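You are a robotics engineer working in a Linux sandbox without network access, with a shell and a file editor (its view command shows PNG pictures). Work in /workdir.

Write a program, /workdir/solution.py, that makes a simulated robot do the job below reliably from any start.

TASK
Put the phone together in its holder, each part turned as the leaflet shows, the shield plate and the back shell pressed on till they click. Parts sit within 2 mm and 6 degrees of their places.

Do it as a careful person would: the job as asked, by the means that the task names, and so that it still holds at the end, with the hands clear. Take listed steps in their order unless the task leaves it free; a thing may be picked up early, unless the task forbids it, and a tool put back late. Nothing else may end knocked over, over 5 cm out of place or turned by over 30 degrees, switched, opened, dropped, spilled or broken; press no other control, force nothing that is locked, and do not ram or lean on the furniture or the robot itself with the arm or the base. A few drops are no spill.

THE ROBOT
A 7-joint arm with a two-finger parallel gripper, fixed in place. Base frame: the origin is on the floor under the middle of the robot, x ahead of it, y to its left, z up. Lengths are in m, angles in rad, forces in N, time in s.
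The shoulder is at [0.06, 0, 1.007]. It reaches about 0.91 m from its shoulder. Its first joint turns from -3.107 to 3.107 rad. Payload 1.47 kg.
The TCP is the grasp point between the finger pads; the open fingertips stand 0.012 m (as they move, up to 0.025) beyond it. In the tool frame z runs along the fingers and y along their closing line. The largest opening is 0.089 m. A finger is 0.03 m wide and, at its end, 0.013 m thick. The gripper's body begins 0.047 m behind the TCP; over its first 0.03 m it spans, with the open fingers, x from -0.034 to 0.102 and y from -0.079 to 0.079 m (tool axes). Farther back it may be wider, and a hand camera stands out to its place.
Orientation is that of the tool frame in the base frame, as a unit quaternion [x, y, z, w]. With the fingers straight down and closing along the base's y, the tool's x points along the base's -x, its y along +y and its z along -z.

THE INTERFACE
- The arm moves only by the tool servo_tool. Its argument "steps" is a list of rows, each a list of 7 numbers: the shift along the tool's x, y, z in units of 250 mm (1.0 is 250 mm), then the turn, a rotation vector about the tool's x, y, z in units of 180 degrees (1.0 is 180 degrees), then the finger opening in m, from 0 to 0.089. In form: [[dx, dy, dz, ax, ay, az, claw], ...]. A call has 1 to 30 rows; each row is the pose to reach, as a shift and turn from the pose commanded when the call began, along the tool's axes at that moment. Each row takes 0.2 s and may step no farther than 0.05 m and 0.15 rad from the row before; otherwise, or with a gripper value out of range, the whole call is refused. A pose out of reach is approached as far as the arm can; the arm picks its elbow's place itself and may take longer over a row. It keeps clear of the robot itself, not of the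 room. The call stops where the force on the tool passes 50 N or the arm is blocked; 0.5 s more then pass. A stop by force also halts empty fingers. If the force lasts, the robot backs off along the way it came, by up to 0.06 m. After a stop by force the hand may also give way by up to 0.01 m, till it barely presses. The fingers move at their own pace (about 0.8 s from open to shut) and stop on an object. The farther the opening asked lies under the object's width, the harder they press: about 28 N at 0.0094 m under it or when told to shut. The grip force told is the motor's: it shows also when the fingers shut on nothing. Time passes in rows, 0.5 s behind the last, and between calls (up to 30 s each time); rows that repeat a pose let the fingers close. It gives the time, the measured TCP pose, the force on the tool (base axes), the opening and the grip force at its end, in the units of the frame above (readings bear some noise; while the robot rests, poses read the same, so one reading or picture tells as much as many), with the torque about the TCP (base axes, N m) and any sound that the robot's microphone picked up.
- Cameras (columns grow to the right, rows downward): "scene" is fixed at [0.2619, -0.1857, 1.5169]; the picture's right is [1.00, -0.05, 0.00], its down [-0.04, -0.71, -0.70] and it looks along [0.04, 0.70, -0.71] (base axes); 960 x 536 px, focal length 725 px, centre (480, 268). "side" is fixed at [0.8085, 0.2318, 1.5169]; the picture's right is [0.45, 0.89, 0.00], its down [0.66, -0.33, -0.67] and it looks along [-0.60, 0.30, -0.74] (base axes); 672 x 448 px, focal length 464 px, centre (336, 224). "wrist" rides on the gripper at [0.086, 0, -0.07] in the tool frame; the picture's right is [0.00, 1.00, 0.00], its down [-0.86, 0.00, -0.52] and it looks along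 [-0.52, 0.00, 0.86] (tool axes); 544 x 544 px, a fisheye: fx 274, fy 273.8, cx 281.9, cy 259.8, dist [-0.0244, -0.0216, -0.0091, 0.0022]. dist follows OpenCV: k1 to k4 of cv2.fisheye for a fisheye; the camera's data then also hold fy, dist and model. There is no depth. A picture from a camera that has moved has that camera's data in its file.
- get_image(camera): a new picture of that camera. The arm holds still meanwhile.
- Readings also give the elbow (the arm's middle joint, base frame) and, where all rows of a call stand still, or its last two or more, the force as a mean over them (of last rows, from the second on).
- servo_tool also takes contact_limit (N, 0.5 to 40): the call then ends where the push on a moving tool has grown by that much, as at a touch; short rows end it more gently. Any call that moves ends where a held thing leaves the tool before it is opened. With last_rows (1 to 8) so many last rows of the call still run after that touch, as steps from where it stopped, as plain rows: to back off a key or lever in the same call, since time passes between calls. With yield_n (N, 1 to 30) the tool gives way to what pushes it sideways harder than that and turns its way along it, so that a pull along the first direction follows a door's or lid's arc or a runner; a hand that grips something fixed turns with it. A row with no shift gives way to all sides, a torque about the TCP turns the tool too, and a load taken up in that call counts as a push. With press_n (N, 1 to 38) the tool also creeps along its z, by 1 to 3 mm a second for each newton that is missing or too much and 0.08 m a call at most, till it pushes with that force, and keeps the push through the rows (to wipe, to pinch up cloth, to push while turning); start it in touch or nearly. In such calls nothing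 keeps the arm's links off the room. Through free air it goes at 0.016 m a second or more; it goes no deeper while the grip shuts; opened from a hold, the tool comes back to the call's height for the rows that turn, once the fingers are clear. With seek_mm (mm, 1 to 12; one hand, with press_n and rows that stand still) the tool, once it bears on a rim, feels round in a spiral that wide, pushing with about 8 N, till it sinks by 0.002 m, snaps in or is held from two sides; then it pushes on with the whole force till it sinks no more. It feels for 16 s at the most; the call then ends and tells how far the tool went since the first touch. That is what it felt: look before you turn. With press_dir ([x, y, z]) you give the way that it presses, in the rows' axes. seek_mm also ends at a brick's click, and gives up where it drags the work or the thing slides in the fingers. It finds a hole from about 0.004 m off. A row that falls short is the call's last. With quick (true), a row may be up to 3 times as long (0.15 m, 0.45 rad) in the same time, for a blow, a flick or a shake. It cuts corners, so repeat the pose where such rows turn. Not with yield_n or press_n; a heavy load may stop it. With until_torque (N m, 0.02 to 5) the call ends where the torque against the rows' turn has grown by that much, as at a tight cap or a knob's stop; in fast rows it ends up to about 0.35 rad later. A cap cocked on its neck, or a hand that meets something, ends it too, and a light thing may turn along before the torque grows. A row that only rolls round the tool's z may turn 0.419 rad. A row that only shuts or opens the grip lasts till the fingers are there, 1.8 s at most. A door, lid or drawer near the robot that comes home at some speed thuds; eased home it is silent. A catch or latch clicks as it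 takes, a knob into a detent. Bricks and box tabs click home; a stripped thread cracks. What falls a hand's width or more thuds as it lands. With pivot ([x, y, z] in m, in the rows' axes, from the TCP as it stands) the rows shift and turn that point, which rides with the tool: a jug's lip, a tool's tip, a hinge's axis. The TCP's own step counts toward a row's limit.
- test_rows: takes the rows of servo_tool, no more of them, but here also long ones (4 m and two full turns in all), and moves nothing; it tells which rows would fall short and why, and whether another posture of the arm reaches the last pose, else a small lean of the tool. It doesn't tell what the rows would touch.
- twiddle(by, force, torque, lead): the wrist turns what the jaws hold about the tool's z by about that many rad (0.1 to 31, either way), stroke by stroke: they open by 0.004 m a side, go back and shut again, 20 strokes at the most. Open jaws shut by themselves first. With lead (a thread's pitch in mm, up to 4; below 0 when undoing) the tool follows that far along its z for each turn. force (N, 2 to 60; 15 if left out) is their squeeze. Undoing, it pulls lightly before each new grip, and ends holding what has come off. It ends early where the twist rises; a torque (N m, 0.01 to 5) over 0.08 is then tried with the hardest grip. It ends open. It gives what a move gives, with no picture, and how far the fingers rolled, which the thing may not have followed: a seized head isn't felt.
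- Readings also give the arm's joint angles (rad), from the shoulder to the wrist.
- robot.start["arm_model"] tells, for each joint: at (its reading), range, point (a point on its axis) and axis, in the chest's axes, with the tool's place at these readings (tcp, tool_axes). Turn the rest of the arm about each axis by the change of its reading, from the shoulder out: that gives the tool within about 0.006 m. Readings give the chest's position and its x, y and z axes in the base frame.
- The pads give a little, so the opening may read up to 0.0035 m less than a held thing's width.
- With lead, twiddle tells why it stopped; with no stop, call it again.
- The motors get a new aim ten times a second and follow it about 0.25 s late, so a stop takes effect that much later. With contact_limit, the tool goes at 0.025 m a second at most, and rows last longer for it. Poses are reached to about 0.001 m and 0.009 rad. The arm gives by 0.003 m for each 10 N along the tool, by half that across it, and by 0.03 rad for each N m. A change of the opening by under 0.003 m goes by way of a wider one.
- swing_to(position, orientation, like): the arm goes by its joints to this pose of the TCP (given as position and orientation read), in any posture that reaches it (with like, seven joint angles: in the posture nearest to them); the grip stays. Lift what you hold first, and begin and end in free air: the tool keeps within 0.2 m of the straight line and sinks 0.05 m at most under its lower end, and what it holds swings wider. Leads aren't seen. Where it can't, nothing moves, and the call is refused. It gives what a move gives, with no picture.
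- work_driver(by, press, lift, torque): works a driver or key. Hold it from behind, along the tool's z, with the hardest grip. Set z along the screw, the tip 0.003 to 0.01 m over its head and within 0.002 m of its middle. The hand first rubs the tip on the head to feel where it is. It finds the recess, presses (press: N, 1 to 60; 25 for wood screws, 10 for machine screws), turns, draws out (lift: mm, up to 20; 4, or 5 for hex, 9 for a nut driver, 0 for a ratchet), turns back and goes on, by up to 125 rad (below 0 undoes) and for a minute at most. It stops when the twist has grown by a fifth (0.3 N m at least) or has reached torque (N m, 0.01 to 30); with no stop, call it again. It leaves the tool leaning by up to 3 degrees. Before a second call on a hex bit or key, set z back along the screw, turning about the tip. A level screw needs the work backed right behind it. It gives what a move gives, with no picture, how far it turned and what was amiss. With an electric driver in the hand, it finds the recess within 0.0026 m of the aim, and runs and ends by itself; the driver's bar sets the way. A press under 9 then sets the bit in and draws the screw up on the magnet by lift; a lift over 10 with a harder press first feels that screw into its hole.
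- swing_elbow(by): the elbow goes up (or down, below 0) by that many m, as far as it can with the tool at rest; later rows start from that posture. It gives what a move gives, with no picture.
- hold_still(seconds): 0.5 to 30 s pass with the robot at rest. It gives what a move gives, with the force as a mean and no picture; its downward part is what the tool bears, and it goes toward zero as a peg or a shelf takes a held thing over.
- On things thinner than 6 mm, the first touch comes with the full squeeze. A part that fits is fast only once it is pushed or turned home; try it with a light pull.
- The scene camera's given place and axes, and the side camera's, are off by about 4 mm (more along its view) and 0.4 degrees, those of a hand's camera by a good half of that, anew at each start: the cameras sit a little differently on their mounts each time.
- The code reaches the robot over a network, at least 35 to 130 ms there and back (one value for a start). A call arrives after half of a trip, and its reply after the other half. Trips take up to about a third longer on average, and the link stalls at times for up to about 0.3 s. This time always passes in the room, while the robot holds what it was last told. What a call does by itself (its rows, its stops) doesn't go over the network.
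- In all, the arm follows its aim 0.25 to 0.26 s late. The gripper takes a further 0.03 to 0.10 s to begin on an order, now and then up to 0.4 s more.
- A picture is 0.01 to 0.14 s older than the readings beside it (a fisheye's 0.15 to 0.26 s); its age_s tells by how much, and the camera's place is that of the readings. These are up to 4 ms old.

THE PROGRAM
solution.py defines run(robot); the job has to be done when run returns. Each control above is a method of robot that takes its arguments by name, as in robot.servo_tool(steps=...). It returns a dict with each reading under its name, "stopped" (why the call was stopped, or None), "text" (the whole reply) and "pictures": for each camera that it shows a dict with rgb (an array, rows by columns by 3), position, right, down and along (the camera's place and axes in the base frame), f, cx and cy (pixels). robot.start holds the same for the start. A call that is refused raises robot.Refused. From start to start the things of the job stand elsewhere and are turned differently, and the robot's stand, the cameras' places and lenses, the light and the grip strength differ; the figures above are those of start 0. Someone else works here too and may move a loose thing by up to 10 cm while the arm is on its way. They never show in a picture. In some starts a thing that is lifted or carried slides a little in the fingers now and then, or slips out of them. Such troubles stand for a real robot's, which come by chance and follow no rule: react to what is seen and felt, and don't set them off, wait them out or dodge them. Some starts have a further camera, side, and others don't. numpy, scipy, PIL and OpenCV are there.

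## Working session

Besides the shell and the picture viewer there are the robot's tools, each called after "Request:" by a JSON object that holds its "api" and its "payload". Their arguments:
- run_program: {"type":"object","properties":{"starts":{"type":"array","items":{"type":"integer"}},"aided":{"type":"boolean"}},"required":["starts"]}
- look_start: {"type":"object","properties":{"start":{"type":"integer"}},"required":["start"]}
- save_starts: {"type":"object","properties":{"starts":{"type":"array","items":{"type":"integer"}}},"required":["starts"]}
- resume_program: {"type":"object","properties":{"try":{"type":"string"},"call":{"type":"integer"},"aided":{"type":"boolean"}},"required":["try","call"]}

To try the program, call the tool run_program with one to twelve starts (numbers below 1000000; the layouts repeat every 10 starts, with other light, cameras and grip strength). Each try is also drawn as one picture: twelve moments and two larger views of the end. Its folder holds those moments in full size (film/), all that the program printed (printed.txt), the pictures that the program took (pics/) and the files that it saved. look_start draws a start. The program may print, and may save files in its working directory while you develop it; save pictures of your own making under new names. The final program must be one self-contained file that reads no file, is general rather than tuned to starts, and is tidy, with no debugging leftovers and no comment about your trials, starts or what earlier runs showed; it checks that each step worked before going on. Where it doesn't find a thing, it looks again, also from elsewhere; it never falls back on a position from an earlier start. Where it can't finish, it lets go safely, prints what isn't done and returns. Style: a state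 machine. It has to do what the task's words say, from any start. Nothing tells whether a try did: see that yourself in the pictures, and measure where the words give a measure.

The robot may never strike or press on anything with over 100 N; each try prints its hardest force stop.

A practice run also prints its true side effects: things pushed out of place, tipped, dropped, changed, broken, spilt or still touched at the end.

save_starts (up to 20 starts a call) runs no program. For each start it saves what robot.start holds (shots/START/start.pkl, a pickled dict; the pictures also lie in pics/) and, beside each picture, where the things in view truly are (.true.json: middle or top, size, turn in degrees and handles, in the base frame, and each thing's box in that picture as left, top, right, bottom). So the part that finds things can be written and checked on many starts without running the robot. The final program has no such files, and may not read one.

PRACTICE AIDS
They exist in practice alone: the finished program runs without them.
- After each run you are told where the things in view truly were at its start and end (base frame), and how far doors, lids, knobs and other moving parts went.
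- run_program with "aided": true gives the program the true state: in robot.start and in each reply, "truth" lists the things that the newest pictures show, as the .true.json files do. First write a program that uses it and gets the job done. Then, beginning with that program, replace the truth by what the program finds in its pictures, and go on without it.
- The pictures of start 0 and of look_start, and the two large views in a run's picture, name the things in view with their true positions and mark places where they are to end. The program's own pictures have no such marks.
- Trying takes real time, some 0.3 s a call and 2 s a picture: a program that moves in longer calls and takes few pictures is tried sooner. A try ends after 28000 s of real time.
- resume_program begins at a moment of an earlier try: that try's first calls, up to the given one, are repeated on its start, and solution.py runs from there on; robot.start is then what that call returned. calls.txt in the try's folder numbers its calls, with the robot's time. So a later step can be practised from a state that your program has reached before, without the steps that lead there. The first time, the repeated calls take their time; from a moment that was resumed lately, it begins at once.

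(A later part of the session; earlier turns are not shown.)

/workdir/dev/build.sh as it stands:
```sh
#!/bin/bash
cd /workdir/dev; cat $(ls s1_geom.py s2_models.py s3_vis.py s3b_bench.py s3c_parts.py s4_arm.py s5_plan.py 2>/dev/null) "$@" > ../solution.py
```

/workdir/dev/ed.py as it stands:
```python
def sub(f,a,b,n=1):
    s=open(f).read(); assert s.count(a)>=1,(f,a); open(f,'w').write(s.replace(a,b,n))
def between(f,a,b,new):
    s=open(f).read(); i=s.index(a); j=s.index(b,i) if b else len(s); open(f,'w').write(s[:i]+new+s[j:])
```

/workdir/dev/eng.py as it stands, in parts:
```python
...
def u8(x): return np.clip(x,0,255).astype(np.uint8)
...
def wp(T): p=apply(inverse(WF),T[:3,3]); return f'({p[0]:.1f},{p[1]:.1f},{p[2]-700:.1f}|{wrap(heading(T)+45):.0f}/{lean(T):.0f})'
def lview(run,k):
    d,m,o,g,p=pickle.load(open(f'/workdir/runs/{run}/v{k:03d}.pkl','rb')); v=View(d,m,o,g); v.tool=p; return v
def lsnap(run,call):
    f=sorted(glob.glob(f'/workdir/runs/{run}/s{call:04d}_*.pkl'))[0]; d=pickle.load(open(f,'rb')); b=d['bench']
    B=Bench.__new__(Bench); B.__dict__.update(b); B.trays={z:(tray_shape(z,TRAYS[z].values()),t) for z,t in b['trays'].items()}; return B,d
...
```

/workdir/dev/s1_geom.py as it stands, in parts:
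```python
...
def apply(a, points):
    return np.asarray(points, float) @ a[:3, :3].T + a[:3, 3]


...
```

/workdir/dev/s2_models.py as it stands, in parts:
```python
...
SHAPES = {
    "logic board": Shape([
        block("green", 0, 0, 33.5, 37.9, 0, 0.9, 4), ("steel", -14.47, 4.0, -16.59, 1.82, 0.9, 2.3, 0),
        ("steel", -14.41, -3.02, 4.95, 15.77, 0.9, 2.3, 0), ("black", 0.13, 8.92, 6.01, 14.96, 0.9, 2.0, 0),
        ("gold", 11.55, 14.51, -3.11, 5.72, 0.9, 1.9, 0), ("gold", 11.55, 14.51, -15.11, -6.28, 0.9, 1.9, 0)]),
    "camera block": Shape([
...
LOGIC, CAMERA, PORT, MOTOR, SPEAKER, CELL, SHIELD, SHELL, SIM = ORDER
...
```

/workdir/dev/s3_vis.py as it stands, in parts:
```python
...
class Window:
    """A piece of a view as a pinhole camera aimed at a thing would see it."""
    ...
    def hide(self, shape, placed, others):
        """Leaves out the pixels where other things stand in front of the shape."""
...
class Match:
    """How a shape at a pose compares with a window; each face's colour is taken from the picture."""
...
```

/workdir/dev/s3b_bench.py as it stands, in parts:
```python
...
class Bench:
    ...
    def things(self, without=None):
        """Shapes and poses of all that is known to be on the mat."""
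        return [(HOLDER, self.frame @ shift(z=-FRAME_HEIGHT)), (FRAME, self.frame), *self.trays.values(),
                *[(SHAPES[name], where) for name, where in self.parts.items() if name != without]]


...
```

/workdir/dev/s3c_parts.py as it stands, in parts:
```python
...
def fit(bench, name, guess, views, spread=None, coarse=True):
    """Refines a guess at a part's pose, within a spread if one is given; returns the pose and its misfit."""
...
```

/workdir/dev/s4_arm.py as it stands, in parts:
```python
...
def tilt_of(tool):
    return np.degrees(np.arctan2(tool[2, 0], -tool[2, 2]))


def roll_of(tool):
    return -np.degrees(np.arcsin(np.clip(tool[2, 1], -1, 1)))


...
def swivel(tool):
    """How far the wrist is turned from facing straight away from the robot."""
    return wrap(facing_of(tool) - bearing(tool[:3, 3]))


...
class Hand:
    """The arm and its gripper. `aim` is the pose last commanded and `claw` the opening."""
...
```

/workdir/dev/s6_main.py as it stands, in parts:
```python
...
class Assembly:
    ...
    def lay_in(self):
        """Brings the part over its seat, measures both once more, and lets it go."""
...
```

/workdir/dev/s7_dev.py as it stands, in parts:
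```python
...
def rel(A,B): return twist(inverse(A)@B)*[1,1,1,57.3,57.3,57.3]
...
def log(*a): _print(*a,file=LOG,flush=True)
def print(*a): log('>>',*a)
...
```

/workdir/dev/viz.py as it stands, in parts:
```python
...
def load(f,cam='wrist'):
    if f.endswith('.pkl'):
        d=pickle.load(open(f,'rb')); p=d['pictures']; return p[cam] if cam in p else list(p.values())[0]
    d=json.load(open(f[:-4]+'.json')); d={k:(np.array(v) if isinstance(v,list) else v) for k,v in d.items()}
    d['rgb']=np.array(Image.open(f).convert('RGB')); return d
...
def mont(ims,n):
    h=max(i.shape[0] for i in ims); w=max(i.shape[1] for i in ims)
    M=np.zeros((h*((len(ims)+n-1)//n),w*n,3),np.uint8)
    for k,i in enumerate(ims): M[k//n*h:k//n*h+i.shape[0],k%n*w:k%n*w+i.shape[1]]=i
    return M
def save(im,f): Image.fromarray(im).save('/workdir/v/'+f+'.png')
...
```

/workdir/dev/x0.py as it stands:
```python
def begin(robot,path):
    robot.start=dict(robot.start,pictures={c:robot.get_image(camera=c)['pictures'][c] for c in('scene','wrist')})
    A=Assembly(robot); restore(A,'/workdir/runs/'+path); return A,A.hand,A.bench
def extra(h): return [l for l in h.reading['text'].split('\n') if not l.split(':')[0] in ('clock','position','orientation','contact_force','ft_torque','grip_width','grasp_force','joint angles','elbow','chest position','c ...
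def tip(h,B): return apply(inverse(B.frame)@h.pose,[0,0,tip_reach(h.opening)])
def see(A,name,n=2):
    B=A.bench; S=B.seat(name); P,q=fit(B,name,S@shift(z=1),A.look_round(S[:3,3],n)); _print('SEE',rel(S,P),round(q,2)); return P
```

Request:
{"api": "run_program", "payload": {"starts": [110,111,2,113,114,115,6,117,118,119]}}

```text
start 110: the program ran to its end; ended at 1358 s after 787 calls; force stops 0; side effects: none; picture: runs/037_start110/film.png
truly, at the start (base frame, m): logic board middle [0.143, 0.658, 0.753], turned -49.0 degrees; camera block middle [0.187, 0.601, 0.751], turned -46.0 degrees; port board middle [0.086, 0.616, 0.755], turned -34.0 degrees; coin motor middle [0.094, 0.557, 0.747], turned -21.0 degrees; small loudspeaker middle [0.144, 0.578, 0.752], turned -66.0 degrees; pouch cell middle [0.341, 0.236, 0.756], turned -45.0 degrees; sim carrier middle [0.075, 0.518, 0.746], turned -43.0 degrees; shield plate middle [0.41, 0.303, 0.755], turned -44.0 degrees; back shell middle [0.471, 0.366, 0.756], turned -45.0 degrees
truly, at the end (base frame, m): logic board middle [0.246, 0.494, 0.774], turned -45.0 degrees; port board middle [0.315, 0.425, 0.772], turned -45.0 degrees; pouch cell middle [0.288, 0.462, 0.773], turned -45.0 degrees; shield plate middle [0.283, 0.467, 0.776], turned -45.0 degrees; back shell middle [0.283, 0.467, 0.776], turned -45.0 degrees; empty phone frame middle [0.283, 0.467, 0.772], turned -45.0 degrees; leaflet middle [0.418, 0.727, 0.873], turned -59.0 degrees
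<find_bench><calibrate><survey>|log:ipsipli|cam:i<search><search><search><search>i<search><search>i<search><search>ipsipsiplini|por:ipli|coi:ipsiplini|lou:ipsipli|pou:ipli|shi:iplin*Si|bac:iplini|sim:ipsip<insert><push_home>|Non:<finish> OK [] cpu 196

start 111: the program ran to its end; ended at 890 s after 596 calls; force stops 0; side effects: none; picture: runs/037_start111/film.png
truly, at the start (base frame, m): logic board middle [0.132, 0.666, 0.755], turned -43.0 degrees; camera block middle [0.123, 0.597, 0.748], turned -43.0 degrees; port board middle [0.082, 0.62, 0.755], turned -45.0 degrees; coin motor middle [0.083, 0.562, 0.747], turned -69.0 degrees; small loudspeaker middle [0.143, 0.56, 0.755], turned -45.0 degrees; pouch cell middle [0.337, 0.235, 0.756], turned -44.0 degrees; sim carrier middle [0.106, 0.509, 0.751], turned -37.0 degrees; shield plate middle [0.411, 0.298, 0.755], turned -56.0 degrees; back shell middle [0.471, 0.366, 0.756], turned -45.0 degrees; empty phone frame middle [0.283, 0.467, 0.772], turned -45.0 degrees
truly, at the end (base frame, m): logic board middle [0.246, 0.494, 0.774], turned -45.0 degrees; camera block middle [0.266, 0.512, 0.774], turned -45.0 degrees; port board middle [0.315, 0.425, 0.772], turned -45.0 degrees; small loudspeaker middle [0.315, 0.425, 0.774], turned -44.0 degrees; pouch cell middle [0.288, 0.462, 0.773], turned -45.0 degrees; sim carrier middle [0.237, 0.487, 0.771], turned -45.0 degrees; shield plate middle [0.283, 0.467, 0.776], turned -45.0 degrees; back shell middle [0.283, 0.467, 0.776], turned -45.0 degrees; empty phone frame middle [0.283, 0.467, 0.772], turned -45.0 degrees; leaflet middle [0.457, 0.656, 0.873], turned -47.0 degrees
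<find_bench><calibrate><survey>|log:ipli|cam:ipsiplini|por:ipli|coi:ipsipli|lou:ipli|pou:ipli|shi:iplin*Si|bac:iplin*Si|sim:ipsip<insert><push_home>|Non:<finish> OK [] cpu 72

start 2: the program ran to its end; ended at 899 s after 613 calls; force stops 0; side effects: none; picture: runs/037_start2/film.png
truly, at the start (base frame, m): logic board middle [0.134, 0.672, 0.755], turned -45.0 degrees; camera block middle [0.131, 0.603, 0.748], turned -73.0 degrees; port board middle [0.082, 0.62, 0.755], turned -45.0 degrees; coin motor middle [0.094, 0.578, 0.747], turned -44.0 degrees; small loudspeaker middle [0.143, 0.56, 0.755], turned -45.0 degrees; pouch cell middle [0.346, 0.234, 0.756], turned -48.0 degrees; sim carrier middle [0.057, 0.545, 0.746], turned -47.0 degrees; shield plate middle [0.403, 0.307, 0.755], turned -53.0 degrees; back shell middle [0.473, 0.359, 0.756], turned -45.0 degrees; empty phone frame middle [0.283, 0.467, 0.772], turned -45.0 degrees
truly, at the end (base frame, m): logic board middle [0.245, 0.494, 0.774], turned -45.0 degrees; camera block middle [0.266, 0.513, 0.774], turned -45.0 degrees; port board middle [0.314, 0.425, 0.772], turned -45.0 degrees; small loudspeaker middle [0.314, 0.425, 0.774], turned -45.0 degrees; pouch cell middle [0.287, 0.462, 0.773], turned -46.0 degrees; sim carrier middle [0.237, 0.487, 0.771], turned -45.0 degrees; shield plate middle [0.283, 0.467, 0.776], turned -45.0 degrees; back shell middle [0.283, 0.467, 0.776], turned -45.0 degrees; empty phone frame middle [0.283, 0.467, 0.772], turned -45.0 degrees; leaflet middle [0.396, 0.708, 0.873], turned -47.0 degrees
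<find_bench><calibrate><survey>|log:ipli|cam:ipsipli|por:ipli|coi:ipsipli|lou:iplini|pou:ipli|shi:iplin*Si|bac:iplin*Si|sim:ipsip<insert><push_home>|Non:<finish> OK [] cpu 70

start 113: the program ran to its end; ended at 571 s after 284 calls; force stops 0; side effects: none; picture: runs/037_start113/film.png
truly, at the start (base frame, m): logic board middle [0.142, 0.649, 0.752], turned -64.0 degrees; camera block middle [0.185, 0.601, 0.748], turned -49.0 degrees; port board middle [0.082, 0.62, 0.755], turned -45.0 degrees; small loudspeaker middle [0.123, 0.558, 0.751], turned -7.0 degrees; pouch cell middle [0.343, 0.23, 0.756], turned -50.0 degrees; sim carrier middle [0.095, 0.512, 0.755], turned -45.0 degrees; shield plate middle [0.405, 0.299, 0.755], turned -45.0 degrees; back shell middle [0.471, 0.366, 0.756], turned -45.0 degrees
truly, at the end (base frame, m): logic board middle [0.246, 0.494, 0.774], turned -44.0 degrees; camera block middle [0.265, 0.513, 0.774], turned -45.0 degrees; port board middle [0.315, 0.425, 0.772], turned -45.0 degrees; coin motor middle [0.057, 0.576, 0.747], turned -46.0 degrees; small loudspeaker middle [0.118, 0.586, 0.746], turned -16.0 degrees; pouch cell middle [0.343, 0.23, 0.756], turned -50.0 degrees; sim carrier middle [0.095, 0.512, 0.755], turned -45.0 degrees; shield plate middle [0.405, 0.299, 0.755], turned -45.0 degrees; back shell middle [0.471, 0.366, 0.756], turned -45.0 degrees; empty phone frame middle [0.283, 0.467, 0.772], turned -45.0 degrees; leaflet middle [0.396, 0.731, 0.873], turned -54.0 degrees
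<find_bench><calibrate><survey>|log:ipsip<back_off>ipli|cam:ipsipli|por:iplinp<shove>inp<shove>inp<shove>inp<shove>inp<shove>inp<shove>inp<finish> LEFT ['port board'] cpu 164

start 114: the program ran to its end; ended at 1030 s after 648 calls; force stops 0; side effects: none; picture: runs/037_start114/film.png
truly, at the start (base frame, m): logic board middle [0.134, 0.672, 0.755], turned -45.0 degrees; camera block middle [0.166, 0.636, 0.748], turned -56.0 degrees; port board middle [0.082, 0.62, 0.755], turned -45.0 degrees; coin motor middle [0.188, 0.607, 0.75], turned -41.0 degrees; small loudspeaker middle [0.142, 0.58, 0.751], turned -47.0 degrees; pouch cell middle [0.342, 0.229, 0.756], turned -51.0 degrees; sim carrier middle [0.081, 0.566, 0.746], turned -49.0 degrees; shield plate middle [0.405, 0.313, 0.755], turned -47.0 degrees; back shell middle [0.471, 0.366, 0.756], turned -45.0 degrees; empty phone frame middle [0.283, 0.467, 0.772], turned -45.0 degrees
truly, at the end (base frame, m): logic board middle [0.246, 0.494, 0.774], turned -45.0 degrees; camera block middle [0.266, 0.512, 0.774], turned -45.0 degrees; port board middle [0.315, 0.425, 0.772], turned -45.0 degrees; small loudspeaker middle [0.315, 0.425, 0.774], turned -45.0 degrees; pouch cell middle [0.288, 0.462, 0.773], turned -45.0 degrees; sim carrier middle [0.238, 0.487, 0.771], turned -45.0 degrees; shield plate middle [0.283, 0.467, 0.776], turned -45.0 degrees; back shell middle [0.283, 0.467, 0.776], turned -45.0 degrees; empty phone frame middle [0.283, 0.467, 0.772], turned -45.0 degrees; leaflet middle [0.432, 0.662, 0.873], turned -41.0 degrees
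<find_bench><calibrate><survey>|log:ipli|cam:ipsipli|por:ipli|coi:ipsipsipli<search>ini|lou:ipsipli|pou:ipli|shi:iplin*Si|bac:iplin*Si|sim:ipsip<insert><push_home>|Non:<finish> OK [] cpu 93

start 115: the program ran to its end; ended at 257 s after 121 calls; force stops 0; side effects: none; picture: runs/037_start115/film.png
truly, at the start (base frame, m): logic board middle [0.144, 0.661, 0.754], turned -44.0 degrees; camera block middle [0.175, 0.59, 0.748], turned -39.0 degrees; port board middle [0.081, 0.618, 0.755], turned -40.0 degrees; coin motor middle [0.077, 0.559, 0.747], turned -68.0 degrees; small loudspeaker middle [0.133, 0.57, 0.751], turned -45.0 degrees; pouch cell middle [0.341, 0.236, 0.756], turned -45.0 degrees; sim carrier middle [0.095, 0.512, 0.755], turned -45.0 degrees; shield plate middle [0.402, 0.294, 0.755], turned -42.0 degrees; back shell middle [0.469, 0.37, 0.756], turned -46.0 degrees; empty phone frame middle [0.283, 0.467, 0.772], turned -45.0 degrees
truly, at the end (base frame, m): logic board middle [0.113, 0.698, 0.746], turned -41.0 degrees; camera block middle [0.175, 0.59, 0.748], turned -39.0 degrees; port board middle [0.081, 0.618, 0.755], turned -40.0 degrees; coin motor middle [0.077, 0.559, 0.747], turned -68.0 degrees; small loudspeaker middle [0.133, 0.57, 0.751], turned -45.0 degrees; pouch cell middle [0.341, 0.236, 0.756], turned -45.0 degrees; sim carrier middle [0.095, 0.512, 0.755], turned -45.0 degrees; shield plate middle [0.402, 0.294, 0.755], turned -42.0 degrees; back shell middle [0.469, 0.37, 0.756], turned -46.0 degrees; empty phone frame middle [0.283, 0.467, 0.772], turned -45.0 degrees; black box file middle [0.226, 0.99, 0.92], turned -45.0 degrees; leaflet middle [0.487, 0.664, 0.873],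 turned -37.0 degrees
<find_bench><calibrate><survey>|log:ipsip<back_off>ip<finish> LEFT ['logic board'] cpu 64

start 6: the program ran to its end; ended at 853 s after 564 calls; force stops 0; side effects: none; picture: runs/037_start6/film.png
truly, at the start (base frame, m): logic board middle [0.134, 0.672, 0.755], turned -45.0 degrees; camera block middle [0.125, 0.603, 0.748], turned -36.0 degrees; port board middle [0.082, 0.62, 0.755], turned -45.0 degrees; coin motor middle [0.035, 0.573, 0.756], turned -45.0 degrees; small loudspeaker middle [0.179, 0.622, 0.751], turned -41.0 degrees; pouch cell middle [0.34, 0.242, 0.756], turned -42.0 degrees; sim carrier middle [0.08, 0.564, 0.746], turned -52.0 degrees; shield plate middle [0.416, 0.297, 0.755], turned -43.0 degrees; back shell middle [0.471, 0.366, 0.756], turned -45.0 degrees; empty phone frame middle [0.283, 0.467, 0.772], turned -45.0 degrees
truly, at the end (base frame, m): logic board middle [0.246, 0.494, 0.774], turned -45.0 degrees; camera block middle [0.265, 0.513, 0.774], turned -45.0 degrees; port board middle [0.315, 0.425, 0.772], turned -45.0 degrees; coin motor middle [0.334, 0.444, 0.774], turned -50.0 degrees; small loudspeaker middle [0.314, 0.425, 0.774], turned -45.0 degrees; pouch cell middle [0.288, 0.463, 0.773], turned -45.0 degrees; sim carrier middle [0.237, 0.487, 0.771], turned -45.0 degrees; shield plate middle [0.283, 0.467, 0.776], turned -45.0 degrees; back shell middle [0.283, 0.467, 0.776], turned -45.0 degrees; empty phone frame middle [0.283, 0.467, 0.772], turned -45.0 degrees; leaflet middle [0.449, 0.667, 0.873], turned -46.0 degrees
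<find_bench><calibrate><survey>|log:ipli|cam:ipsipli|por:ipli|coi:iplini|lou:ipsipli|pou:ipli|shi:iplin*Si|bac:iplin*Si|sim:ipsip<insert><push_home>|Non:<finish> OK [] cpu 75

start 117: the program ran to its end; ended at 824 s after 531 calls; force stops 0; side effects: none; picture: runs/037_start117/film.png
truly, at the start (base frame, m): logic board middle [0.126, 0.664, 0.755], turned -39.0 degrees; camera block middle [0.161, 0.627, 0.748], turned -42.0 degrees; port board middle [0.083, 0.62, 0.755], turned -45.0 degrees; coin motor middle [0.046, 0.575, 0.747], turned -52.0 degrees; small loudspeaker middle [0.144, 0.56, 0.755], turned -41.0 degrees; pouch cell middle [0.342, 0.235, 0.756], turned -45.0 degrees; sim carrier middle [0.078, 0.553, 0.746], turned -63.0 degrees; shield plate middle [0.401, 0.299, 0.755], turned -38.0 degrees; back shell middle [0.472, 0.366, 0.756], turned -45.0 degrees; empty phone frame middle [0.283, 0.467, 0.772], turned -45.0 degrees; leaflet middle [0.417, 0.694, 0.873], turned -52.0 degrees
truly, at the end (base frame, m): logic board middle [0.246, 0.494, 0.774], turned -45.0 degrees; camera block middle [0.266, 0.513, 0.774], turned -45.0 degrees; port board middle [0.315, 0.425, 0.772], turned -45.0 degrees; small loudspeaker middle [0.315, 0.425, 0.774], turned -46.0 degrees; pouch cell middle [0.288, 0.462, 0.773], turned -45.0 degrees; sim carrier middle [0.238, 0.487, 0.771], turned -45.0 degrees; shield plate middle [0.283, 0.467, 0.776], turned -45.0 degrees; back shell middle [0.283, 0.467, 0.776], turned -45.0 degrees; empty phone frame middle [0.283, 0.467, 0.772], turned -45.0 degrees; leaflet middle [0.417, 0.694, 0.873], turned -52.0 degrees
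<find_bench><calibrate><survey>|log:ipli|cam:ipsipli|por:ipli|coi:ipsipli|lou:ipli|pou:ipli|shi:iplin*Si|bac:iplin*Si|sim:ipsip<insert><push_home>|Non:<finish> OK [] cpu 65

start 118: the program ran to its end; ended at 1298 s after 834 calls; force stops 0; side effects: none; picture: runs/037_start118/film.png
truly, at the start (base frame, m): logic board middle [0.125, 0.668, 0.755], turned -50.0 degrees; camera block middle [0.148, 0.621, 0.748], turned -67.0 degrees; port board middle [0.084, 0.619, 0.755], turned -45.0 degrees; coin motor middle [0.059, 0.586, 0.747], turned -37.0 degrees; small loudspeaker middle [0.145, 0.554, 0.755], turned -50.0 degrees; pouch cell middle [0.346, 0.233, 0.756], turned -50.0 degrees; sim carrier middle [0.085, 0.529, 0.746], turned -27.0 degrees; shield plate middle [0.414, 0.304, 0.755], turned -46.0 degrees; back shell middle [0.464, 0.372, 0.756], turned -43.0 degrees; empty phone frame middle [0.283, 0.467, 0.772], turned -45.0 degrees
truly, at the end (base frame, m): logic board middle [0.246, 0.494, 0.774], turned -45.0 degrees; camera block middle [0.265, 0.513, 0.774], turned -45.0 degrees; port board middle [0.315, 0.426, 0.772], turned -45.0 degrees; coin motor middle [0.334, 0.444, 0.774], turned -33.0 degrees; small loudspeaker middle [0.314, 0.425, 0.774], turned -44.0 degrees; pouch cell middle [0.288, 0.462, 0.773], turned -45.0 degrees; sim carrier middle [0.238, 0.487, 0.771], turned -45.0 degrees; shield plate middle [0.283, 0.467, 0.776], turned -45.0 degrees; back shell middle [0.283, 0.467, 0.776], turned -45.0 degrees; empty phone frame middle [0.283, 0.467, 0.772], turned -45.0 degrees; leaflet middle [0.486, 0.68, 0.873], turned -41.0 degrees
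<find_bench><calibrate><survey>|log:ipli|cam:ipsipli|por:iplini|coi:ipsipli|lou:ipli|pou:ipli|shi:iplin*Si|bac:iplin*Si|sim:ips<lost>ips<lost>ips<lost>ips<lost>ip<back_off>ips<lost>ips<lost>ips<lost>ip<back_off>ip<back_off>ip<back_off>ip<shove>ipsip<insert><push_home>|Non:<finish> OK [] cpu 80

start 119: the program ran to its end; ended at 216 s after 98 calls; force stops 0; side effects: none; picture: runs/037_start119/film.png
truly, at the start (base frame, m): logic board middle [0.145, 0.645, 0.751], turned -44.0 degrees; camera block middle [0.207, 0.617, 0.748], turned -47.0 degrees; port board middle [0.078, 0.616, 0.755], turned -46.0 degrees; coin motor middle [0.109, 0.584, 0.747], turned -41.0 degrees; small loudspeaker middle [0.143, 0.561, 0.755], turned -34.0 degrees; pouch cell middle [0.347, 0.235, 0.756], turned -40.0 degrees; sim carrier middle [0.073, 0.554, 0.746], turned -24.0 degrees; shield plate middle [0.407, 0.306, 0.755], turned -47.0 degrees; back shell middle [0.471, 0.366, 0.756], turned -45.0 degrees
truly, at the end (base frame, m): logic board middle [0.134, 0.671, 0.755], turned -45.0 degrees; camera block middle [0.207, 0.617, 0.748], turned -47.0 degrees; port board middle [0.078, 0.616, 0.755], turned -46.0 degrees; coin motor middle [0.109, 0.584, 0.747], turned -41.0 degrees; small loudspeaker middle [0.143, 0.561, 0.755], turned -34.0 degrees; pouch cell middle [0.347, 0.235, 0.756], turned -40.0 degrees; sim carrier middle [0.073, 0.554, 0.746], turned -24.0 degrees; shield plate middle [0.407, 0.306, 0.755], turned -47.0 degrees; back shell middle [0.471, 0.366, 0.756], turned -45.0 degrees; empty phone frame middle [0.283, 0.467, 0.772], turned -45.0 degrees; leaflet middle [0.425, 0.673, 0.873], turned -49.0 degrees; black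 box file middle [0.226, 0.99, 0.92], turned -45.0 degrees
<find_bench><calibrate><survey>|log:ipsipip<finish> LEFT ['logic board'] cpu 49
```

```bash
cd /workdir/runs
for s in 115 119; do echo == $s; tail -n 22 037_start$s/log.txt | cut -c1-170; done; echo == 110; awk '/lay_in back/{p=1} p' 037_start110/log.txt | grep -v -E "FORCE|plan|^next|^part|>>|^inspect|^pick" | head -18| cut -c1-130
```

```text
== 115
    grip 29.9 -> 38.1 24.2N tip 747.6 [ 0.4  0.3 -0.5]
set_down logic board call 73 pic 21 t172
    settle False [-0.92 -3.64 -0.05 -0.64  0.75 -0.26] [ 0.3  0.4 -0.2] 7s
    grip 43.1 -> 43.2 0.0N tip 749.5 [ 0.8 -0.1 -0.3]
inspect logic board call 84 pic 21 t187
    fit 2 (-249.6,36.3,53.8|0/0) q0.19 [-0.05 -3.22  0.31  0.34  0.1   0.52]
pick logic board call 91 pic 23 t199
    plan f90 t0 r-0 a0 d9.7 o7 > (-45.3,-7.3,72.5|0/0)
    fit 1 (-249.5,36.6,53.5|0/0) q0.23 [ 0.04  0.34  0.01 -0.02  0.01 -0.01]
    settle True [-0.34 -0.06  0.03  0.38  0.28 -0.21] [-0.9 -0.3  0.9] 2s
    grip 25.5 -> 26.4 2.3N tip 746.0 [-2.3  2.2  0.3]
back_off logic board call 101 pic 24 t214
    grip 32.4 -> 32.5 0.0N tip 745.5 [ 0.2 -0.4 -0.7]
inspect logic board call 103 pic 24 t217
    fit 2 (-251.1,35.4,54.3|-1/20) q2.03 [-1.58 -0.86  0.78  1.84 20.22 -1.74]
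    locate logic board (-262.5,42.3,61.9|33/89)
pick logic board call 110 pic 26 t229
    plan f0 t35 r-1 a8 d13.4 o7 > (-215.9,1.3,44.5|-180/0)
    fit 1 (-262.6,42.6,61.7|41/89) q0.23 [-0.2   0.28  0.08  0.21 -0.57 -0.24]
>> The robot refused a move: row 1 steps farther than a row can; nothing moved
finish logic board call 119 pic 27 t253
>> Not done: logic board, camera block, port board, coin motor, loudspeaker, pouch cell, shield plate, back shell, sim carrier.
== 119
    fit 3 (-223.8,28.2,49.2|1/16) q0.20 [ 0.17 -0.12  0.19 -0.62  0.18  0.05]
pick logic board call 57 pic 20 t144
    plan f-179 t0 r-0 a4 d8.8 o7 > (-249.4,40.0,53.5|-0/0)
    fit 1 (-223.9,28.2,49.3|1/16) q0.19 [-0.09  0.06  0.12 -0.04  0.15 -0.22]
    settle True [ 0.22 -0.3   0.05  0.01  0.26 -0.14] [ 0.4 -0.6  1.3] 1s
    grip 29.9 -> 38.0 27.6N tip 745.3 [ 0.7 -0.7  3.2]
set_down logic board call 66 pic 21 t163
    settle True [-0.18 -0.56 -0.01  0.13  0.13  0.22] [-0.2 -0.5 -0.2] 0s
    grip 43.0 -> 43.3 0.1N tip 751.3 [-1. -1.  0.]
inspect logic board call 71 pic 21 t170
    fit 2 (-249.7,39.1,53.2|-0/1) q0.26 [-0.25 -0.9  -0.27  0.28 -1.31 -0.03]
pick logic board call 78 pic 23 t184
    plan f90 t0 r-0 a0 d9.7 o7 > (-45.4,-7.4,72.5|0/0)
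    fit 1 (-249.5,40.7,53.5|0/0) q0.20 [ 0.2   1.62  0.01 -0.    0.01  0.31]
inspect logic board call 81 pic 24 t187
    fit 2 (-249.7,39.6,53.8|-0/1) q0.18 [ 0.04  0.52  0.25  0.04 -0.52 -0.12]
pick logic board call 88 pic 26 t199
    plan f90 t0 r-0 a0 d9.7 o7 > (-45.4,-7.4,72.5|0/0)
    fit 1 (-249.8,39.5,53.5|-0/0) q0.22 [-0.1  -0.12 -0.    0.01  0.01 -0.15]
>> The robot refused a move: row 1 steps farther than a row can; nothing moved
finish logic board call 96 pic 27 t214
>> Not done: logic board, camera block, port board, coin motor, loudspeaker, pouch cell, shield plate, back shell, sim carrier.
== 110
lay_in back shell call 634 pic 135 t1167
    fit 1 (0.8,-2.0,84.9|0/0) q0.78 [-0.18  0.06  0.43  0.2  -0.02 -0.01]
    settle True [ 0.22 -0.09  0.29 -0.24  0.05 -0.02] [-0.2  1.1  0.4] 11s
    grip 65.1 -> 65.0 0.2N tip 776.9 [-0.2 -0.2 -0.5]
    fit 2 (-0.5,-0.4,75.1|0/1) q0.52 [-0.53 -0.01  1.43 -0.27  0.6   0.13]
    SEAT back shell True [0.51 0.13 2.23] [-0.53 -0.01  1.43 -0.27  0.6   0.13]
nudge back shell call 661 pic 138 t1198
    rub 2.5 True (0.9,-2.8,103.4|90/180) 778.8 [-0.3 -0.4  2.2]
    rub 2.5 True (0.9,-2.8,103.4|90/180) 778.8 [ 0.8 -0.5  3.7]
    rub 6.0 True (0.9,-2.5,102.5|90/180) 777.9 [ 1.2 -1.3  6.7]
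    rub 10.0 True (0.8,-2.5,102.4|90/180) 777.8 [ 1.5 -1.4  8.6]
    fit 2 (-0.3,-0.2,73.8|0/1) q0.60 [-0.38  0.21 -0.28 -0.51  0.51  0.02]
    SEAT back shell True [0.43 0.02 1.03] [-0.38  0.21  0.22 -0.51  0.51  0.02]
    fit 2 (-182.7,-110.7,45.4|2/2) q0.20 [-0.21 -0.19  0.6  -1.62 -0.13  0.08]
    fit 1 (-182.9,-111.0,44.8|2/0) q0.26 [-0.29 -0.29  0.02 -0.08 -0.   -0.24]
    settle False [-0.47 -0.35 -0.36 -0.05  0.11  0.09] [-2.2 -0.7  4.8] 6s
    push True (-182.3,-127.3,70.2|92/180) 745.3 [-2.5 -0.7  4.8]
    grip 13.7 -> 17.3 8.2N tip 745.1 [-1.2 -2.4  6.6]
```

```bash
cd /workdir/dev && tail -12 ../runs/037_start119/calls.txt | tr '\n' ';'; cat > x3.py <<'EOF'
RESUME='/workdir/runs/037_start119/s0088_pick.pkl'
def hook(A):
    h=A.hand; s=Hand.send
    def send(h,path,**o):
        a=h.aim
        try: r=s(h,path,**o)
        except Exception:
            _print('REFUSED',rel(a,path[0]),len(path)); raise
        _print(len(path),rel(a,path[-1]),'err',rel(h.aim,h.pose),np.array(h.reading['joint angles']),[l[:150] for l in extra(h)]); return r
    Hand.send=send
    A.lay_in=lambda:None; A.lay_in.__name__='x'
EOF
./build.sh s6_main.py s7_dev.py x0.py x3.py
```

```text
86 196.8 s servo_tool;87 199.2 s servo_tool;88 199.3 s get_image;89 201.4 s servo_tool;90 206.2 s servo_tool;91 208.6 s servo_tool;92 208.7 s get_image;93 210.4 s servo_tool;94 212.2 s servo_tool;95 213.6 s servo_tool;96 215.4 s servo_tool;97 216.2 s servo_tool;
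```

Request:
{"api": "resume_program", "payload": {"try": "037_start119", "call": 88}}

```text
start 119: the program ran to its end; ended at 215 s after 12 calls; force stops 0; side effects: none; picture: runs/038_start119/film.png
truly, at the start (base frame, m): logic board middle [0.145, 0.645, 0.751], turned -44.0 degrees; camera block middle [0.207, 0.617, 0.748], turned -47.0 degrees; port board middle [0.078, 0.616, 0.755], turned -46.0 degrees; coin motor middle [0.109, 0.584, 0.747], turned -41.0 degrees; small loudspeaker middle [0.143, 0.561, 0.755], turned -34.0 degrees; pouch cell middle [0.347, 0.235, 0.756], turned -40.0 degrees; sim carrier middle [0.073, 0.554, 0.746], turned -24.0 degrees; shield plate middle [0.407, 0.306, 0.755], turned -47.0 degrees; back shell middle [0.471, 0.366, 0.756], turned -45.0 degrees
truly, at the end (base frame, m): logic board middle [0.134, 0.671, 0.755], turned -45.0 degrees; camera block middle [0.207, 0.617, 0.748], turned -47.0 degrees; port board middle [0.078, 0.616, 0.755], turned -46.0 degrees; coin motor middle [0.109, 0.584, 0.747], turned -41.0 degrees; small loudspeaker middle [0.143, 0.561, 0.755], turned -34.0 degrees; pouch cell middle [0.347, 0.235, 0.756], turned -40.0 degrees; sim carrier middle [0.073, 0.554, 0.746], turned -24.0 degrees; shield plate middle [0.407, 0.306, 0.755], turned -47.0 degrees; back shell middle [0.471, 0.366, 0.756], turned -45.0 degrees; empty phone frame middle [0.283, 0.467, 0.772], turned -45.0 degrees; leaflet middle [0.425, 0.673, 0.873], turned -49.0 degrees; black box file middle [0.226, 0.99, 0.92], turned -45.0 degrees
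2 [  0.   0. -15.   0.   0.   0.] err [ 45.05  -1.21 -19.08   4.81  -9.54  25.69] [ 1.44  1.05  0.21  0.81 -0.31  1.43 -0.96] []
29 [ 30.36   0.39  16.5    0.    -0.   128.88] err [-16.97 -35.38 -12.77 -10.47   2.32  25.32] [ 1.6   1.18 -0.11  0.62 -0.04  1.47  1.22] ['mean force: [0.22, 0.28, -0.16]']
3 [ 0.  0. 12.  0.  0.  0.] err [-15.9  -32.77 -14.27 -10.53   2.17  25.32] [ 1.59  1.18 -0.11  0.66 -0.04  1.44  1.22] []
6 [ 0.   0.  15.5  0.   0.   0. ] err [-15.97 -30.43 -14.77 -10.53   2.17  25.32] [ 1.59  1.17 -0.1   0.72 -0.04  1.39  1.22] []
4 [0.  0.  2.5 0.  0.  0. ] err [-17.03 -30.22 -13.27 -10.53   2.17  25.32] [ 1.6   1.17 -0.1   0.74 -0.04  1.37  1.22] []
REFUSED [ 18.98  12.1   13.     5.27  -0.97 -12.66] 1
4 [  0.    0.  -46.5   0.    0.    0. ] err [-16.27 -37.64 -13.38 -10.47   2.32  25.32] [ 1.58  1.32 -0.11  0.32 -0.03  1.63  1.21] []
7 [   0.    0. -120.    0.    0.    0.] err [-16.41 -38.07 105.42 -10.58   2.27  25.32] [ 1.58  1.3  -0.11  0.36 -0.03  1.61  1.21] ['out of reach, approached as far as the arm can: row 1 (row 1: the arm is stretched; short by 0.024 m and 0.0 rad)']
p<finish> LEFT ['logic board'] cpu 3
```

```bash
cd /workdir/dev && export OMP_NUM_THREADS=1; cat > t20.py <<'EOF'
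from eng import *
for s in (0,9,15):
    d=pickle.load(open(f'/workdir/shots/{s}/start.pkl','rb')); m=d['arm_model']
    if s==0: print([k for k in d if k!='pictures']); print(str(m)[:1500])
    print(d['chest position'])
for run,ks in (('037_start119',range(15,27)),('037_start115',range(15,27))):
    for k in ks:
        v=lview(run,k); T=v.tool; w=apply(T,[0,0,-270]); print(k,T[:3,3].round(0),f'{swivel(T):.0f} {tilt_of(T):.1f} {roll_of(T):.1f} r {np.hypot(w[0]-60,w[1]):.0f} d {np.linalg.norm(w-[60,0,1007]):.0f}',end=' | ')
    print()
EOF
python3 t20.py
```

```text
['stopped', 'text', 'clock', 'position', 'orientation', 'contact_force', 'ft_torque', 'grip_width', 'grasp_force', 'joint angles', 'elbow', 'chest position', 'chest axes', 'arm_model']
{'at': [1.79682, -0.25028, 0.01309, 1.93086, 0.00314, 1.46119, -1.33291], 'range': [[-3.05433, 3.05433], [-2.02458, 2.05949], [-3.05433, 3.05433], [-0.05236, 3.15905], [-3.05433, 3.05433], [-1.65806, 3.10669], [-3.05433, 3.05433]], 'point': [[0.06, 0.0, 0.0], [0.06, 0.0, 0.0], [0.0763, -0.0707, 0.2839], [0.0642, -0.0213, 0.2969], [-0.0184, 0.3177, 0.3364], [-0.0184, 0.3177, 0.3364], [-0.0364, 0.3915, 0.2394]], 'axis': [[0.0, 0.0, 1.0], [-0.9745, -0.2242, 0.0], [0.0555, -0.2414, 0.9688], [-0.9716, -0.2365, -0.0032], [-0.2347, 0.9659, -0.1095], [-0.9717, -0.2361, -0.0001], [0.0001, -0.0001, -1.0]], 'slides': [False, False, False, False, False, False, False], 'tcp': [-0.0364, 0.3915, 0.0896], 'tool_axes': [[-1.0, -0.0004, -0.0001], [-0.0004, 1.0, -0.0001], [0.0001, -0.0001, -1.0]]}
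[-0.0002, -0.0001, 1.0069]
[-0.0, 0.0002, 1.0069]
[0.0001, -0.0, 1.0069]
15 [387. 283. 851.] 10 -0.0 -0.1 r 432 d 447 | 16 [382. 318. 850.] -83 -0.1 -0.0 r 453 d 467 | 17 [113. 644. 802.] -83 -0.1 -0.1 r 647 d 650 | 18 [165. 622. 803.] 52 -0.0 0.1 r 631 d 635 | 19 [164. 670. 801.] 151 0.1 0.1 r 678 d 681 | 20 [148. 643. 798.] 54 0.2 0.2 r 649 d 652 | 21 [138. 669. 817.] 51 -10.8 -0.1 r 707 d 711 | 22 [ 87. 687. 808.] -84 6.9 -8.4 r 724 d 727 | 23 [ 97. 687. 824.] -68 4.7 -9.8 r 723 d 728 | 24 [ 69. 675. 812.] -71 4.9 -9.5 r 710 d 714 | 25 [123. 668. 821.] 63 -10.2 2.4 r 703 d 708 | 26 [ 98. 685. 813.] -68 4.6 -9.5 r 720 d 723 | 
15 [392. 273. 834.] 10 0.3 0.0 r 428 d 439 | 16 [389. 308. 835.] -83 0.1 0.0 r 450 d 461 | 17 [113. 661. 801.] -83 0.2 0.1 r 663 d 666 | 18 [165. 639. 801.] 52 0.0 0.0 r 648 d 651 | 19 [164. 685. 802.] 151 0.1 0.1 r 693 d 696 | 20 [146. 658. 802.] 53 9.9 -0.4 r 635 d 638 | 21 [156. 631. 800.] 53 4.5 -1.7 r 619 d 623 | 22 [105. 649. 801.] -82 -1.5 4.5 r 631 d 634 | 23 [132. 650. 800.] -37 1.8 4.6 r 635 d 638 | 24 [112. 630. 799.] -40 1.5 4.3 r 613 d 616 | 25 [163. 648. 799.] 94 2.5 -4.1 r 638 d 641 | 26 [118. 674. 817.] -112 28.5 2.3 r 727 d 728 | 
```

```bash
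cd /workdir/runs && echo == 113; grep -E "SEAT|>>" 037_start113/log.txt | cut -c1-120 | head -8;  sed -n '/^pick logic/,/^lay_in logic/p' 037_start113/log.txt | cut -c1-110 | head -24; echo == 110; sed -n '/^survey/,/^pick camera/p' 037_start110/log.txt | grep -E "camera|fit" | tail -n +7| cut -c1-100 | head -30; echo == 114;  sed -n '/^lay_in coin/,/^next/p' 037_start114/log.txt | cut -c1-110 | grep -v -E "grip|settle"; echo == 118; sed -n '/^pick sim/,$p' 037_start118/log.txt | cut -c1-110 | head -20
```

```text
== 113
    SEAT logic board True [0.37 0.67 0.38] [-0.31  0.18  0.13  0.05 -0.83  0.67]
>> The logic board is in its place.
    SEAT camera block True [0.26 0.1  1.13] [-0.14 -0.06  0.46 -5.62 -0.59  0.07]
>> The camera block is in its place.
    SEAT port board False [0.48 0.21 1.92] [ 0.34 -0.24  0.85  1.65  3.94  0.15]
    SEAT port board False [0.6  0.17 1.51] [ 0.48 -0.25  0.6   1.4   3.31  0.13]
    SEAT port board False [0.51 0.01 1.66] [ 0.37 -0.26  0.66  1.48  3.78 -0.04]
    SEAT port board False [ 0.5  -0.2   1.67] [ 0.35 -0.28  0.76  1.47  3.17 -0.24]
pick logic board call 57 pic 20 t146
    plan f162 t5 r0 a0 d9.2 o7 > (-249.9,39.3,53.6|0/0)
    fit 1 (-228.7,29.1,51.0|-19/20) q0.19 [ 0.04 -0.09  0.12  0.41 -0.21 -0.21]
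    settle True [ 0.17 -0.54 -0.02 -0.1   0.07  0.4 ] [ 0.4 -0.1 -0.5] 3s
    grip 29.9 -> 37.9 27.5N tip 746.7 [0.6 0.  0.3]
set_down logic board call 69 pic 21 t167
    settle True [ 0.52 -0.2  -0.04  0.06  0.17  0.29] [-1.  -0.1  2.2] 2s
    grip 42.9 -> 43.3 0.1N tip 749.3 [-0.2 -0.2 -0.1]
inspect logic board call 76 pic 21 t177
    fit 2 (-250.7,38.6,53.9|-0/1) q0.31 [-0.78 -0.69  0.27 -0.21 -0.46 -0.26]
pick logic board call 83 pic 23 t188
    plan f90 t0 r-0 a0 d9.7 o7 > (-45.1,-7.5,72.6|0/0)
    fit 1 (-250.4,38.3,53.7|-0/0) q0.30 [ 0.32 -0.35  0.04 -0.1   0.01  0.1 ]
    STOP stopped in row 3: the force on the tool changed by as much as was asked; the commanded pose now lies 
back_off logic board call 88 pic 24 t197
    grip 46.2 -> 46.6 0.1N tip 746.1 [-0.4 -0.3 -0.5]
inspect logic board call 90 pic 24 t200
    fit 2 (-250.5,38.6,54.0|-0/1) q0.26 [ 0.22  0.01  0.32  0.29 -1.42  0.09]
pick logic board call 97 pic 26 t211
    plan f180 t0 r-0 a0 d9.0 o7 > (-45.1,-7.5,72.6|0/0)
    fit 1 (-250.1,38.6,53.7|-0/0) q0.23 [ 0.4  -0.06  0.05 -0.03 -0.19  0.06]
    settle True [ 0.02 -0.09  0.    0.    0.    0.09] [-1.4  0.1 -0.2] 3s
    grip 29.9 -> 38.2 27.0N tip 745.5 [-0.2 -0.2  0. ]
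    fit 1 (-250.1,38.6,53.7|-0/1) q0.29 [ 0.45  0.27  0.08 -0.11 -0.51 -0.  ]
== 110
    fit 1 (-45.3,-7.1,90.5|0/0) q0.31 [-0.14  0.   -0.26 -0.17  0.08  0.  ]
    fit 2 (-45.5,-7.2,72.9|1/1) q0.45 [-0.34  0.37  0.11  0.7  -0.89  0.45]
next_part camera block call 110 pic 28 t223
inspect camera block call 110 pic 28 t223
    fit 3 (-162.6,29.9,49.7|-0/94) q0.69 [ 0.27 -1.02 -0.12  4.1   0.01  0.87]
    locate camera block None
search camera block call 121 pic 31 t242
    locate camera block None
search camera block call 131 pic 35 t268
    locate camera block None
search camera block call 142 pic 39 t301
    locate camera block None
search camera block call 151 pic 43 t328
    locate camera block (85.2,25.0,48.3|-87/52)
inspect camera block call 161 pic 47 t357
    fit 3 (86.1,25.9,46.9|-89/78) q0.72 [-0.92 -0.56 -1.56 25.61 -1.21 -3.41]
    locate camera block None
search camera block call 171 pic 50 t384
    locate camera block None
search camera block call 182 pic 54 t410
    locate camera block (79.5,139.4,50.8|-13/114)
inspect camera block call 192 pic 58 t439
    fit 3 (79.4,129.3,32.5|-9/129) q0.54 [  2.33  20.72  -1.63 -15.39   1.21 -10.99]
    locate camera block None
search camera block call 201 pic 61 t462
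    locate camera block None
search camera block call 211 pic 65 t489
    locate camera block (-163.2,29.1,49.5|-179/66)
inspect camera block call 221 pic 69 t521
    fit 3 (-162.5,29.4,51.3|-1/77) q0.75 [ 0.68  1.83  0.49 11.12 -2.63  3.1 ]
== 114
lay_in coin motor call 233 pic 52 t423
    fit 1 (53.6,18.9,88.8|0/0) q0.36 [ 0.02  0.   -0.64  0.16  0.2   0.  ]
inspect coin motor call 254 pic 53 t445
    fit 2 (52.7,18.5,74.9|9/15) q0.83 [  0.61  -0.41   2.93  -3.63 -14.07   8.71]
    locate coin motor None
search coin motor call 260 pic 55 t456
    locate coin motor (54.0,18.9,74.5|-3/32)
inspect coin motor call 270 pic 59 t479
    fit 3 (53.6,18.6,74.6|21/29) q0.51 [-0.24 -0.27  0.29  1.03  3.34 20.37]
    SEAT coin motor False [0.73 0.   4.98] [  1.49  -0.29   2.64  -2.97 -28.9   18.32]
nudge coin motor call 278 pic 62 t504
    rub 2.5 True (53.0,18.0,101.1|90/180) 776.5 [-0.3 -0.1  1.6]
    rub 2.5 True (52.0,17.8,101.0|90/180) 776.4 [ 0.9 -0.3  2.9]
inspect coin motor call 285 pic 62 t522
    fit 2 (51.8,18.8,71.5|0/1) q0.20 [-0.34 -0.06 -0.95 -0.27 -0.81  0.06]
    SEAT coin motor True [ 0.37  0.   -0.38] [-0.34 -0.06 -0.45 -0.27 -0.81  0.06]
part_done coin motor call 291 pic 64 t534
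>> The coin motor is in its place.
next_part loudspeaker call 291 pic 64 t534
== 118
pick sim carrier call 515 pic 87 t811
    plan f-180 t0 r-0 a0 d1.2 o7 > (-164.6,-100.7,53.9|0/0)
    fit 1 (-188.6,-37.8,44.9|1/0) q0.22 [ 0.46  0.09  0.   -0.   -0.01  0.67]
    settle True [ 0.21  0.12 -0.13  0.15  0.06  0.04] [-1.1 -0.8  6.6] 4s
    push True (-189.3,-37.5,69.6|-180/180) 745.3 [-1.6 -2.1  8.6]
    grip 24.0 -> 25.6 4.7N tip 745.3 [-3.1 -0.5  6.7]
set_down sim carrier call 528 pic 88 t830
    STOP stopped in row 2: the held thing left the tool; the commanded pose is now the measured one (-187.2,-3
lost sim carrier call 529 pic 88 t832
>> The sim carrier slipped out of the fingers.
inspect sim carrier call 530 pic 88 t832
    fit 2 (-187.4,-35.7,45.5|1/2) q0.16 [-0.28  2.25  0.61 -2.   -0.21  0.91]
pick sim carrier call 537 pic 90 t844
    plan f-179 t0 r-0 a0 d1.2 o7 > (-164.6,-100.7,53.9|0/0)
    fit 1 (-186.8,-35.3,44.9|2/0) q0.22 [ 0.62  0.34  0.   -0.   -0.01  0.63]
    settle True [ 0.09  0.16 -0.13 -0.15 -0.06  0.29] [0.4 0.  1. ] 0s
    push True (-187.3,-35.7,69.7|-179/180) 745.3 [-0.1  1.7  2.7]
    grip 24.0 -> 25.7 4.5N tip 745.4 [-0.2 -1.   4.8]
set_down sim carrier call 546 pic 91 t861
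    STOP stopped in row 2: the held thing left the tool; the commanded pose is now the measured one (-186.1,-3
```

```bash
cd /workdir/dev && export OMP_NUM_THREADS=1; grep -h "STOP" ../runs/037_start113/log.txt | cut -c1-250; cat > t21.py <<'EOF'
from eng import *
import re
R={}
for f in glob.glob('/workdir/runs/037*/log.txt')+glob.glob('/workdir/runs/029*/log.txt'):
    L=open(f).read().split('\n'); last={}
    for l in L:
        m=re.match(r'\s+SEAT (\w+ \w+|\w+) (True|False) \[(.*)\] \[(.*)\]',l)
        if m: last[m[1]]=[*map(float,(m[3]+' '+m[4]).split())]
    for k,v in last.items(): R.setdefault(k,[]).append(v)
for k,v in R.items():
    v=np.array(v); print(k[:6],len(v),'mean',v.mean(0)[2:],'sd',v.std(0)[2:],'max',np.abs(v).max(0)[:3])
B,d=lsnap('037_start110',110); n=CAMERA; P=B.parts[n]; print(wp(P)); ims=[]
for ks in ((28,29,30),(69,70,71)):
    V=[lview('037_start110',k) for k in ks]; Q,q=fit(B,n,P,V); print(wp(Q),q)
    for v in V:
        w=Window(v,SHAPES[n],Q,5,1.0); w.hide(SHAPES[n],Q,B.things(n)); m=Match(w,SHAPES[n],Q); print(round(m.unexplained/m.detail,2),round(m.pattern,2),round(m.visible,2),end=' | ')
        ims.append(cv2.resize(np.vstack([u8(w.rgb),u8(m.drawn)]),None,fx=2,fy=2,interpolation=cv2.INTER_CUBIC))
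save(mont(ims,6),'cam')
EOF
python3 t21.py
```

```text
    STOP stopped in row 3: the force on the tool changed by as much as was asked; the commanded pose now lies on the row's line, as far along as the tool got (-250.0,36.6,69.1|90/180) [-0.3 -0.4  0.2]
    STOP stopped in row 5: the force on the tool changed by as much as was asked; the commanded pose now lies on the row's line, as far along as the tool got (-164.8,39.8,79.0|90/180) [ 0.4 -0.4  0.2]
logic  10 mean [ 0.65 -0.23  0.16  0.23  0.7  -0.77  0.13] sd [0.17 0.24 0.19 0.1  0.41 0.31 0.31] max [0.61 0.67 0.89]
camera 10 mean [ 0.97 -0.17 -0.11  0.67 -2.15 -0.32  0.19] sd [0.18 0.29 0.24 0.26 1.79 0.24 0.22] max [0.6  0.51 1.28]
port b 10 mean [ 1.02  0.15 -0.09  0.49  1.05  1.11 -0.11] sd [0.32 0.17 0.23 0.21 0.71 1.32 0.34] max [0.56 0.54 1.62]
coin m 9 mean [ 0.27 -0.01 -0.08 -0.08 -1.62 -2.74 -2.25] sd [ 0.28  0.39  0.36  0.22  1.67  2.44 33.05] max [0.76 0.   0.63]
loudsp 9 mean [ 0.44  0.04 -0.16  0.21 -0.1   1.    0.11] sd [0.21 0.31 0.4  0.18 0.22 0.66 0.55] max [0.95 1.08 0.84]
pouch  9 mean [ 0.55 -0.18 -0.    0.37  0.14 -0.04 -0.01] sd [0.21 0.25 0.11 0.17 0.2  0.19 0.36] max [0.63 0.77 0.75]
shield 9 mean [ 1.28 -0.41 -0.12  0.79 -0.11 -0.17 -0.07] sd [0.84 0.15 0.09 0.63 0.79 0.16 0.4 ] max [0.68 0.91 3.15]
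back s 9 mean [ 1.44 -0.08  0.13  0.46 -0.58  0.63  0.02] sd [0.32 0.14 0.07 0.57 0.36 0.24 0.1 ] max [0.43 0.15 1.98]
(-162.9,29.8,50.7|-0/90)
(-162.6,29.9,49.7|-0/94) 0.6925185360345912
0.53 -0.51 0.99 | 0.6 1.0 0.94 | 0.43 0.33 0.98 | (-162.6,29.7,50.1|-0/91) 0.4615439876240276
0.5 1.0 0.98 | 0.42 1.0 1.0 | 0.44 0.64 0.98 | 
```

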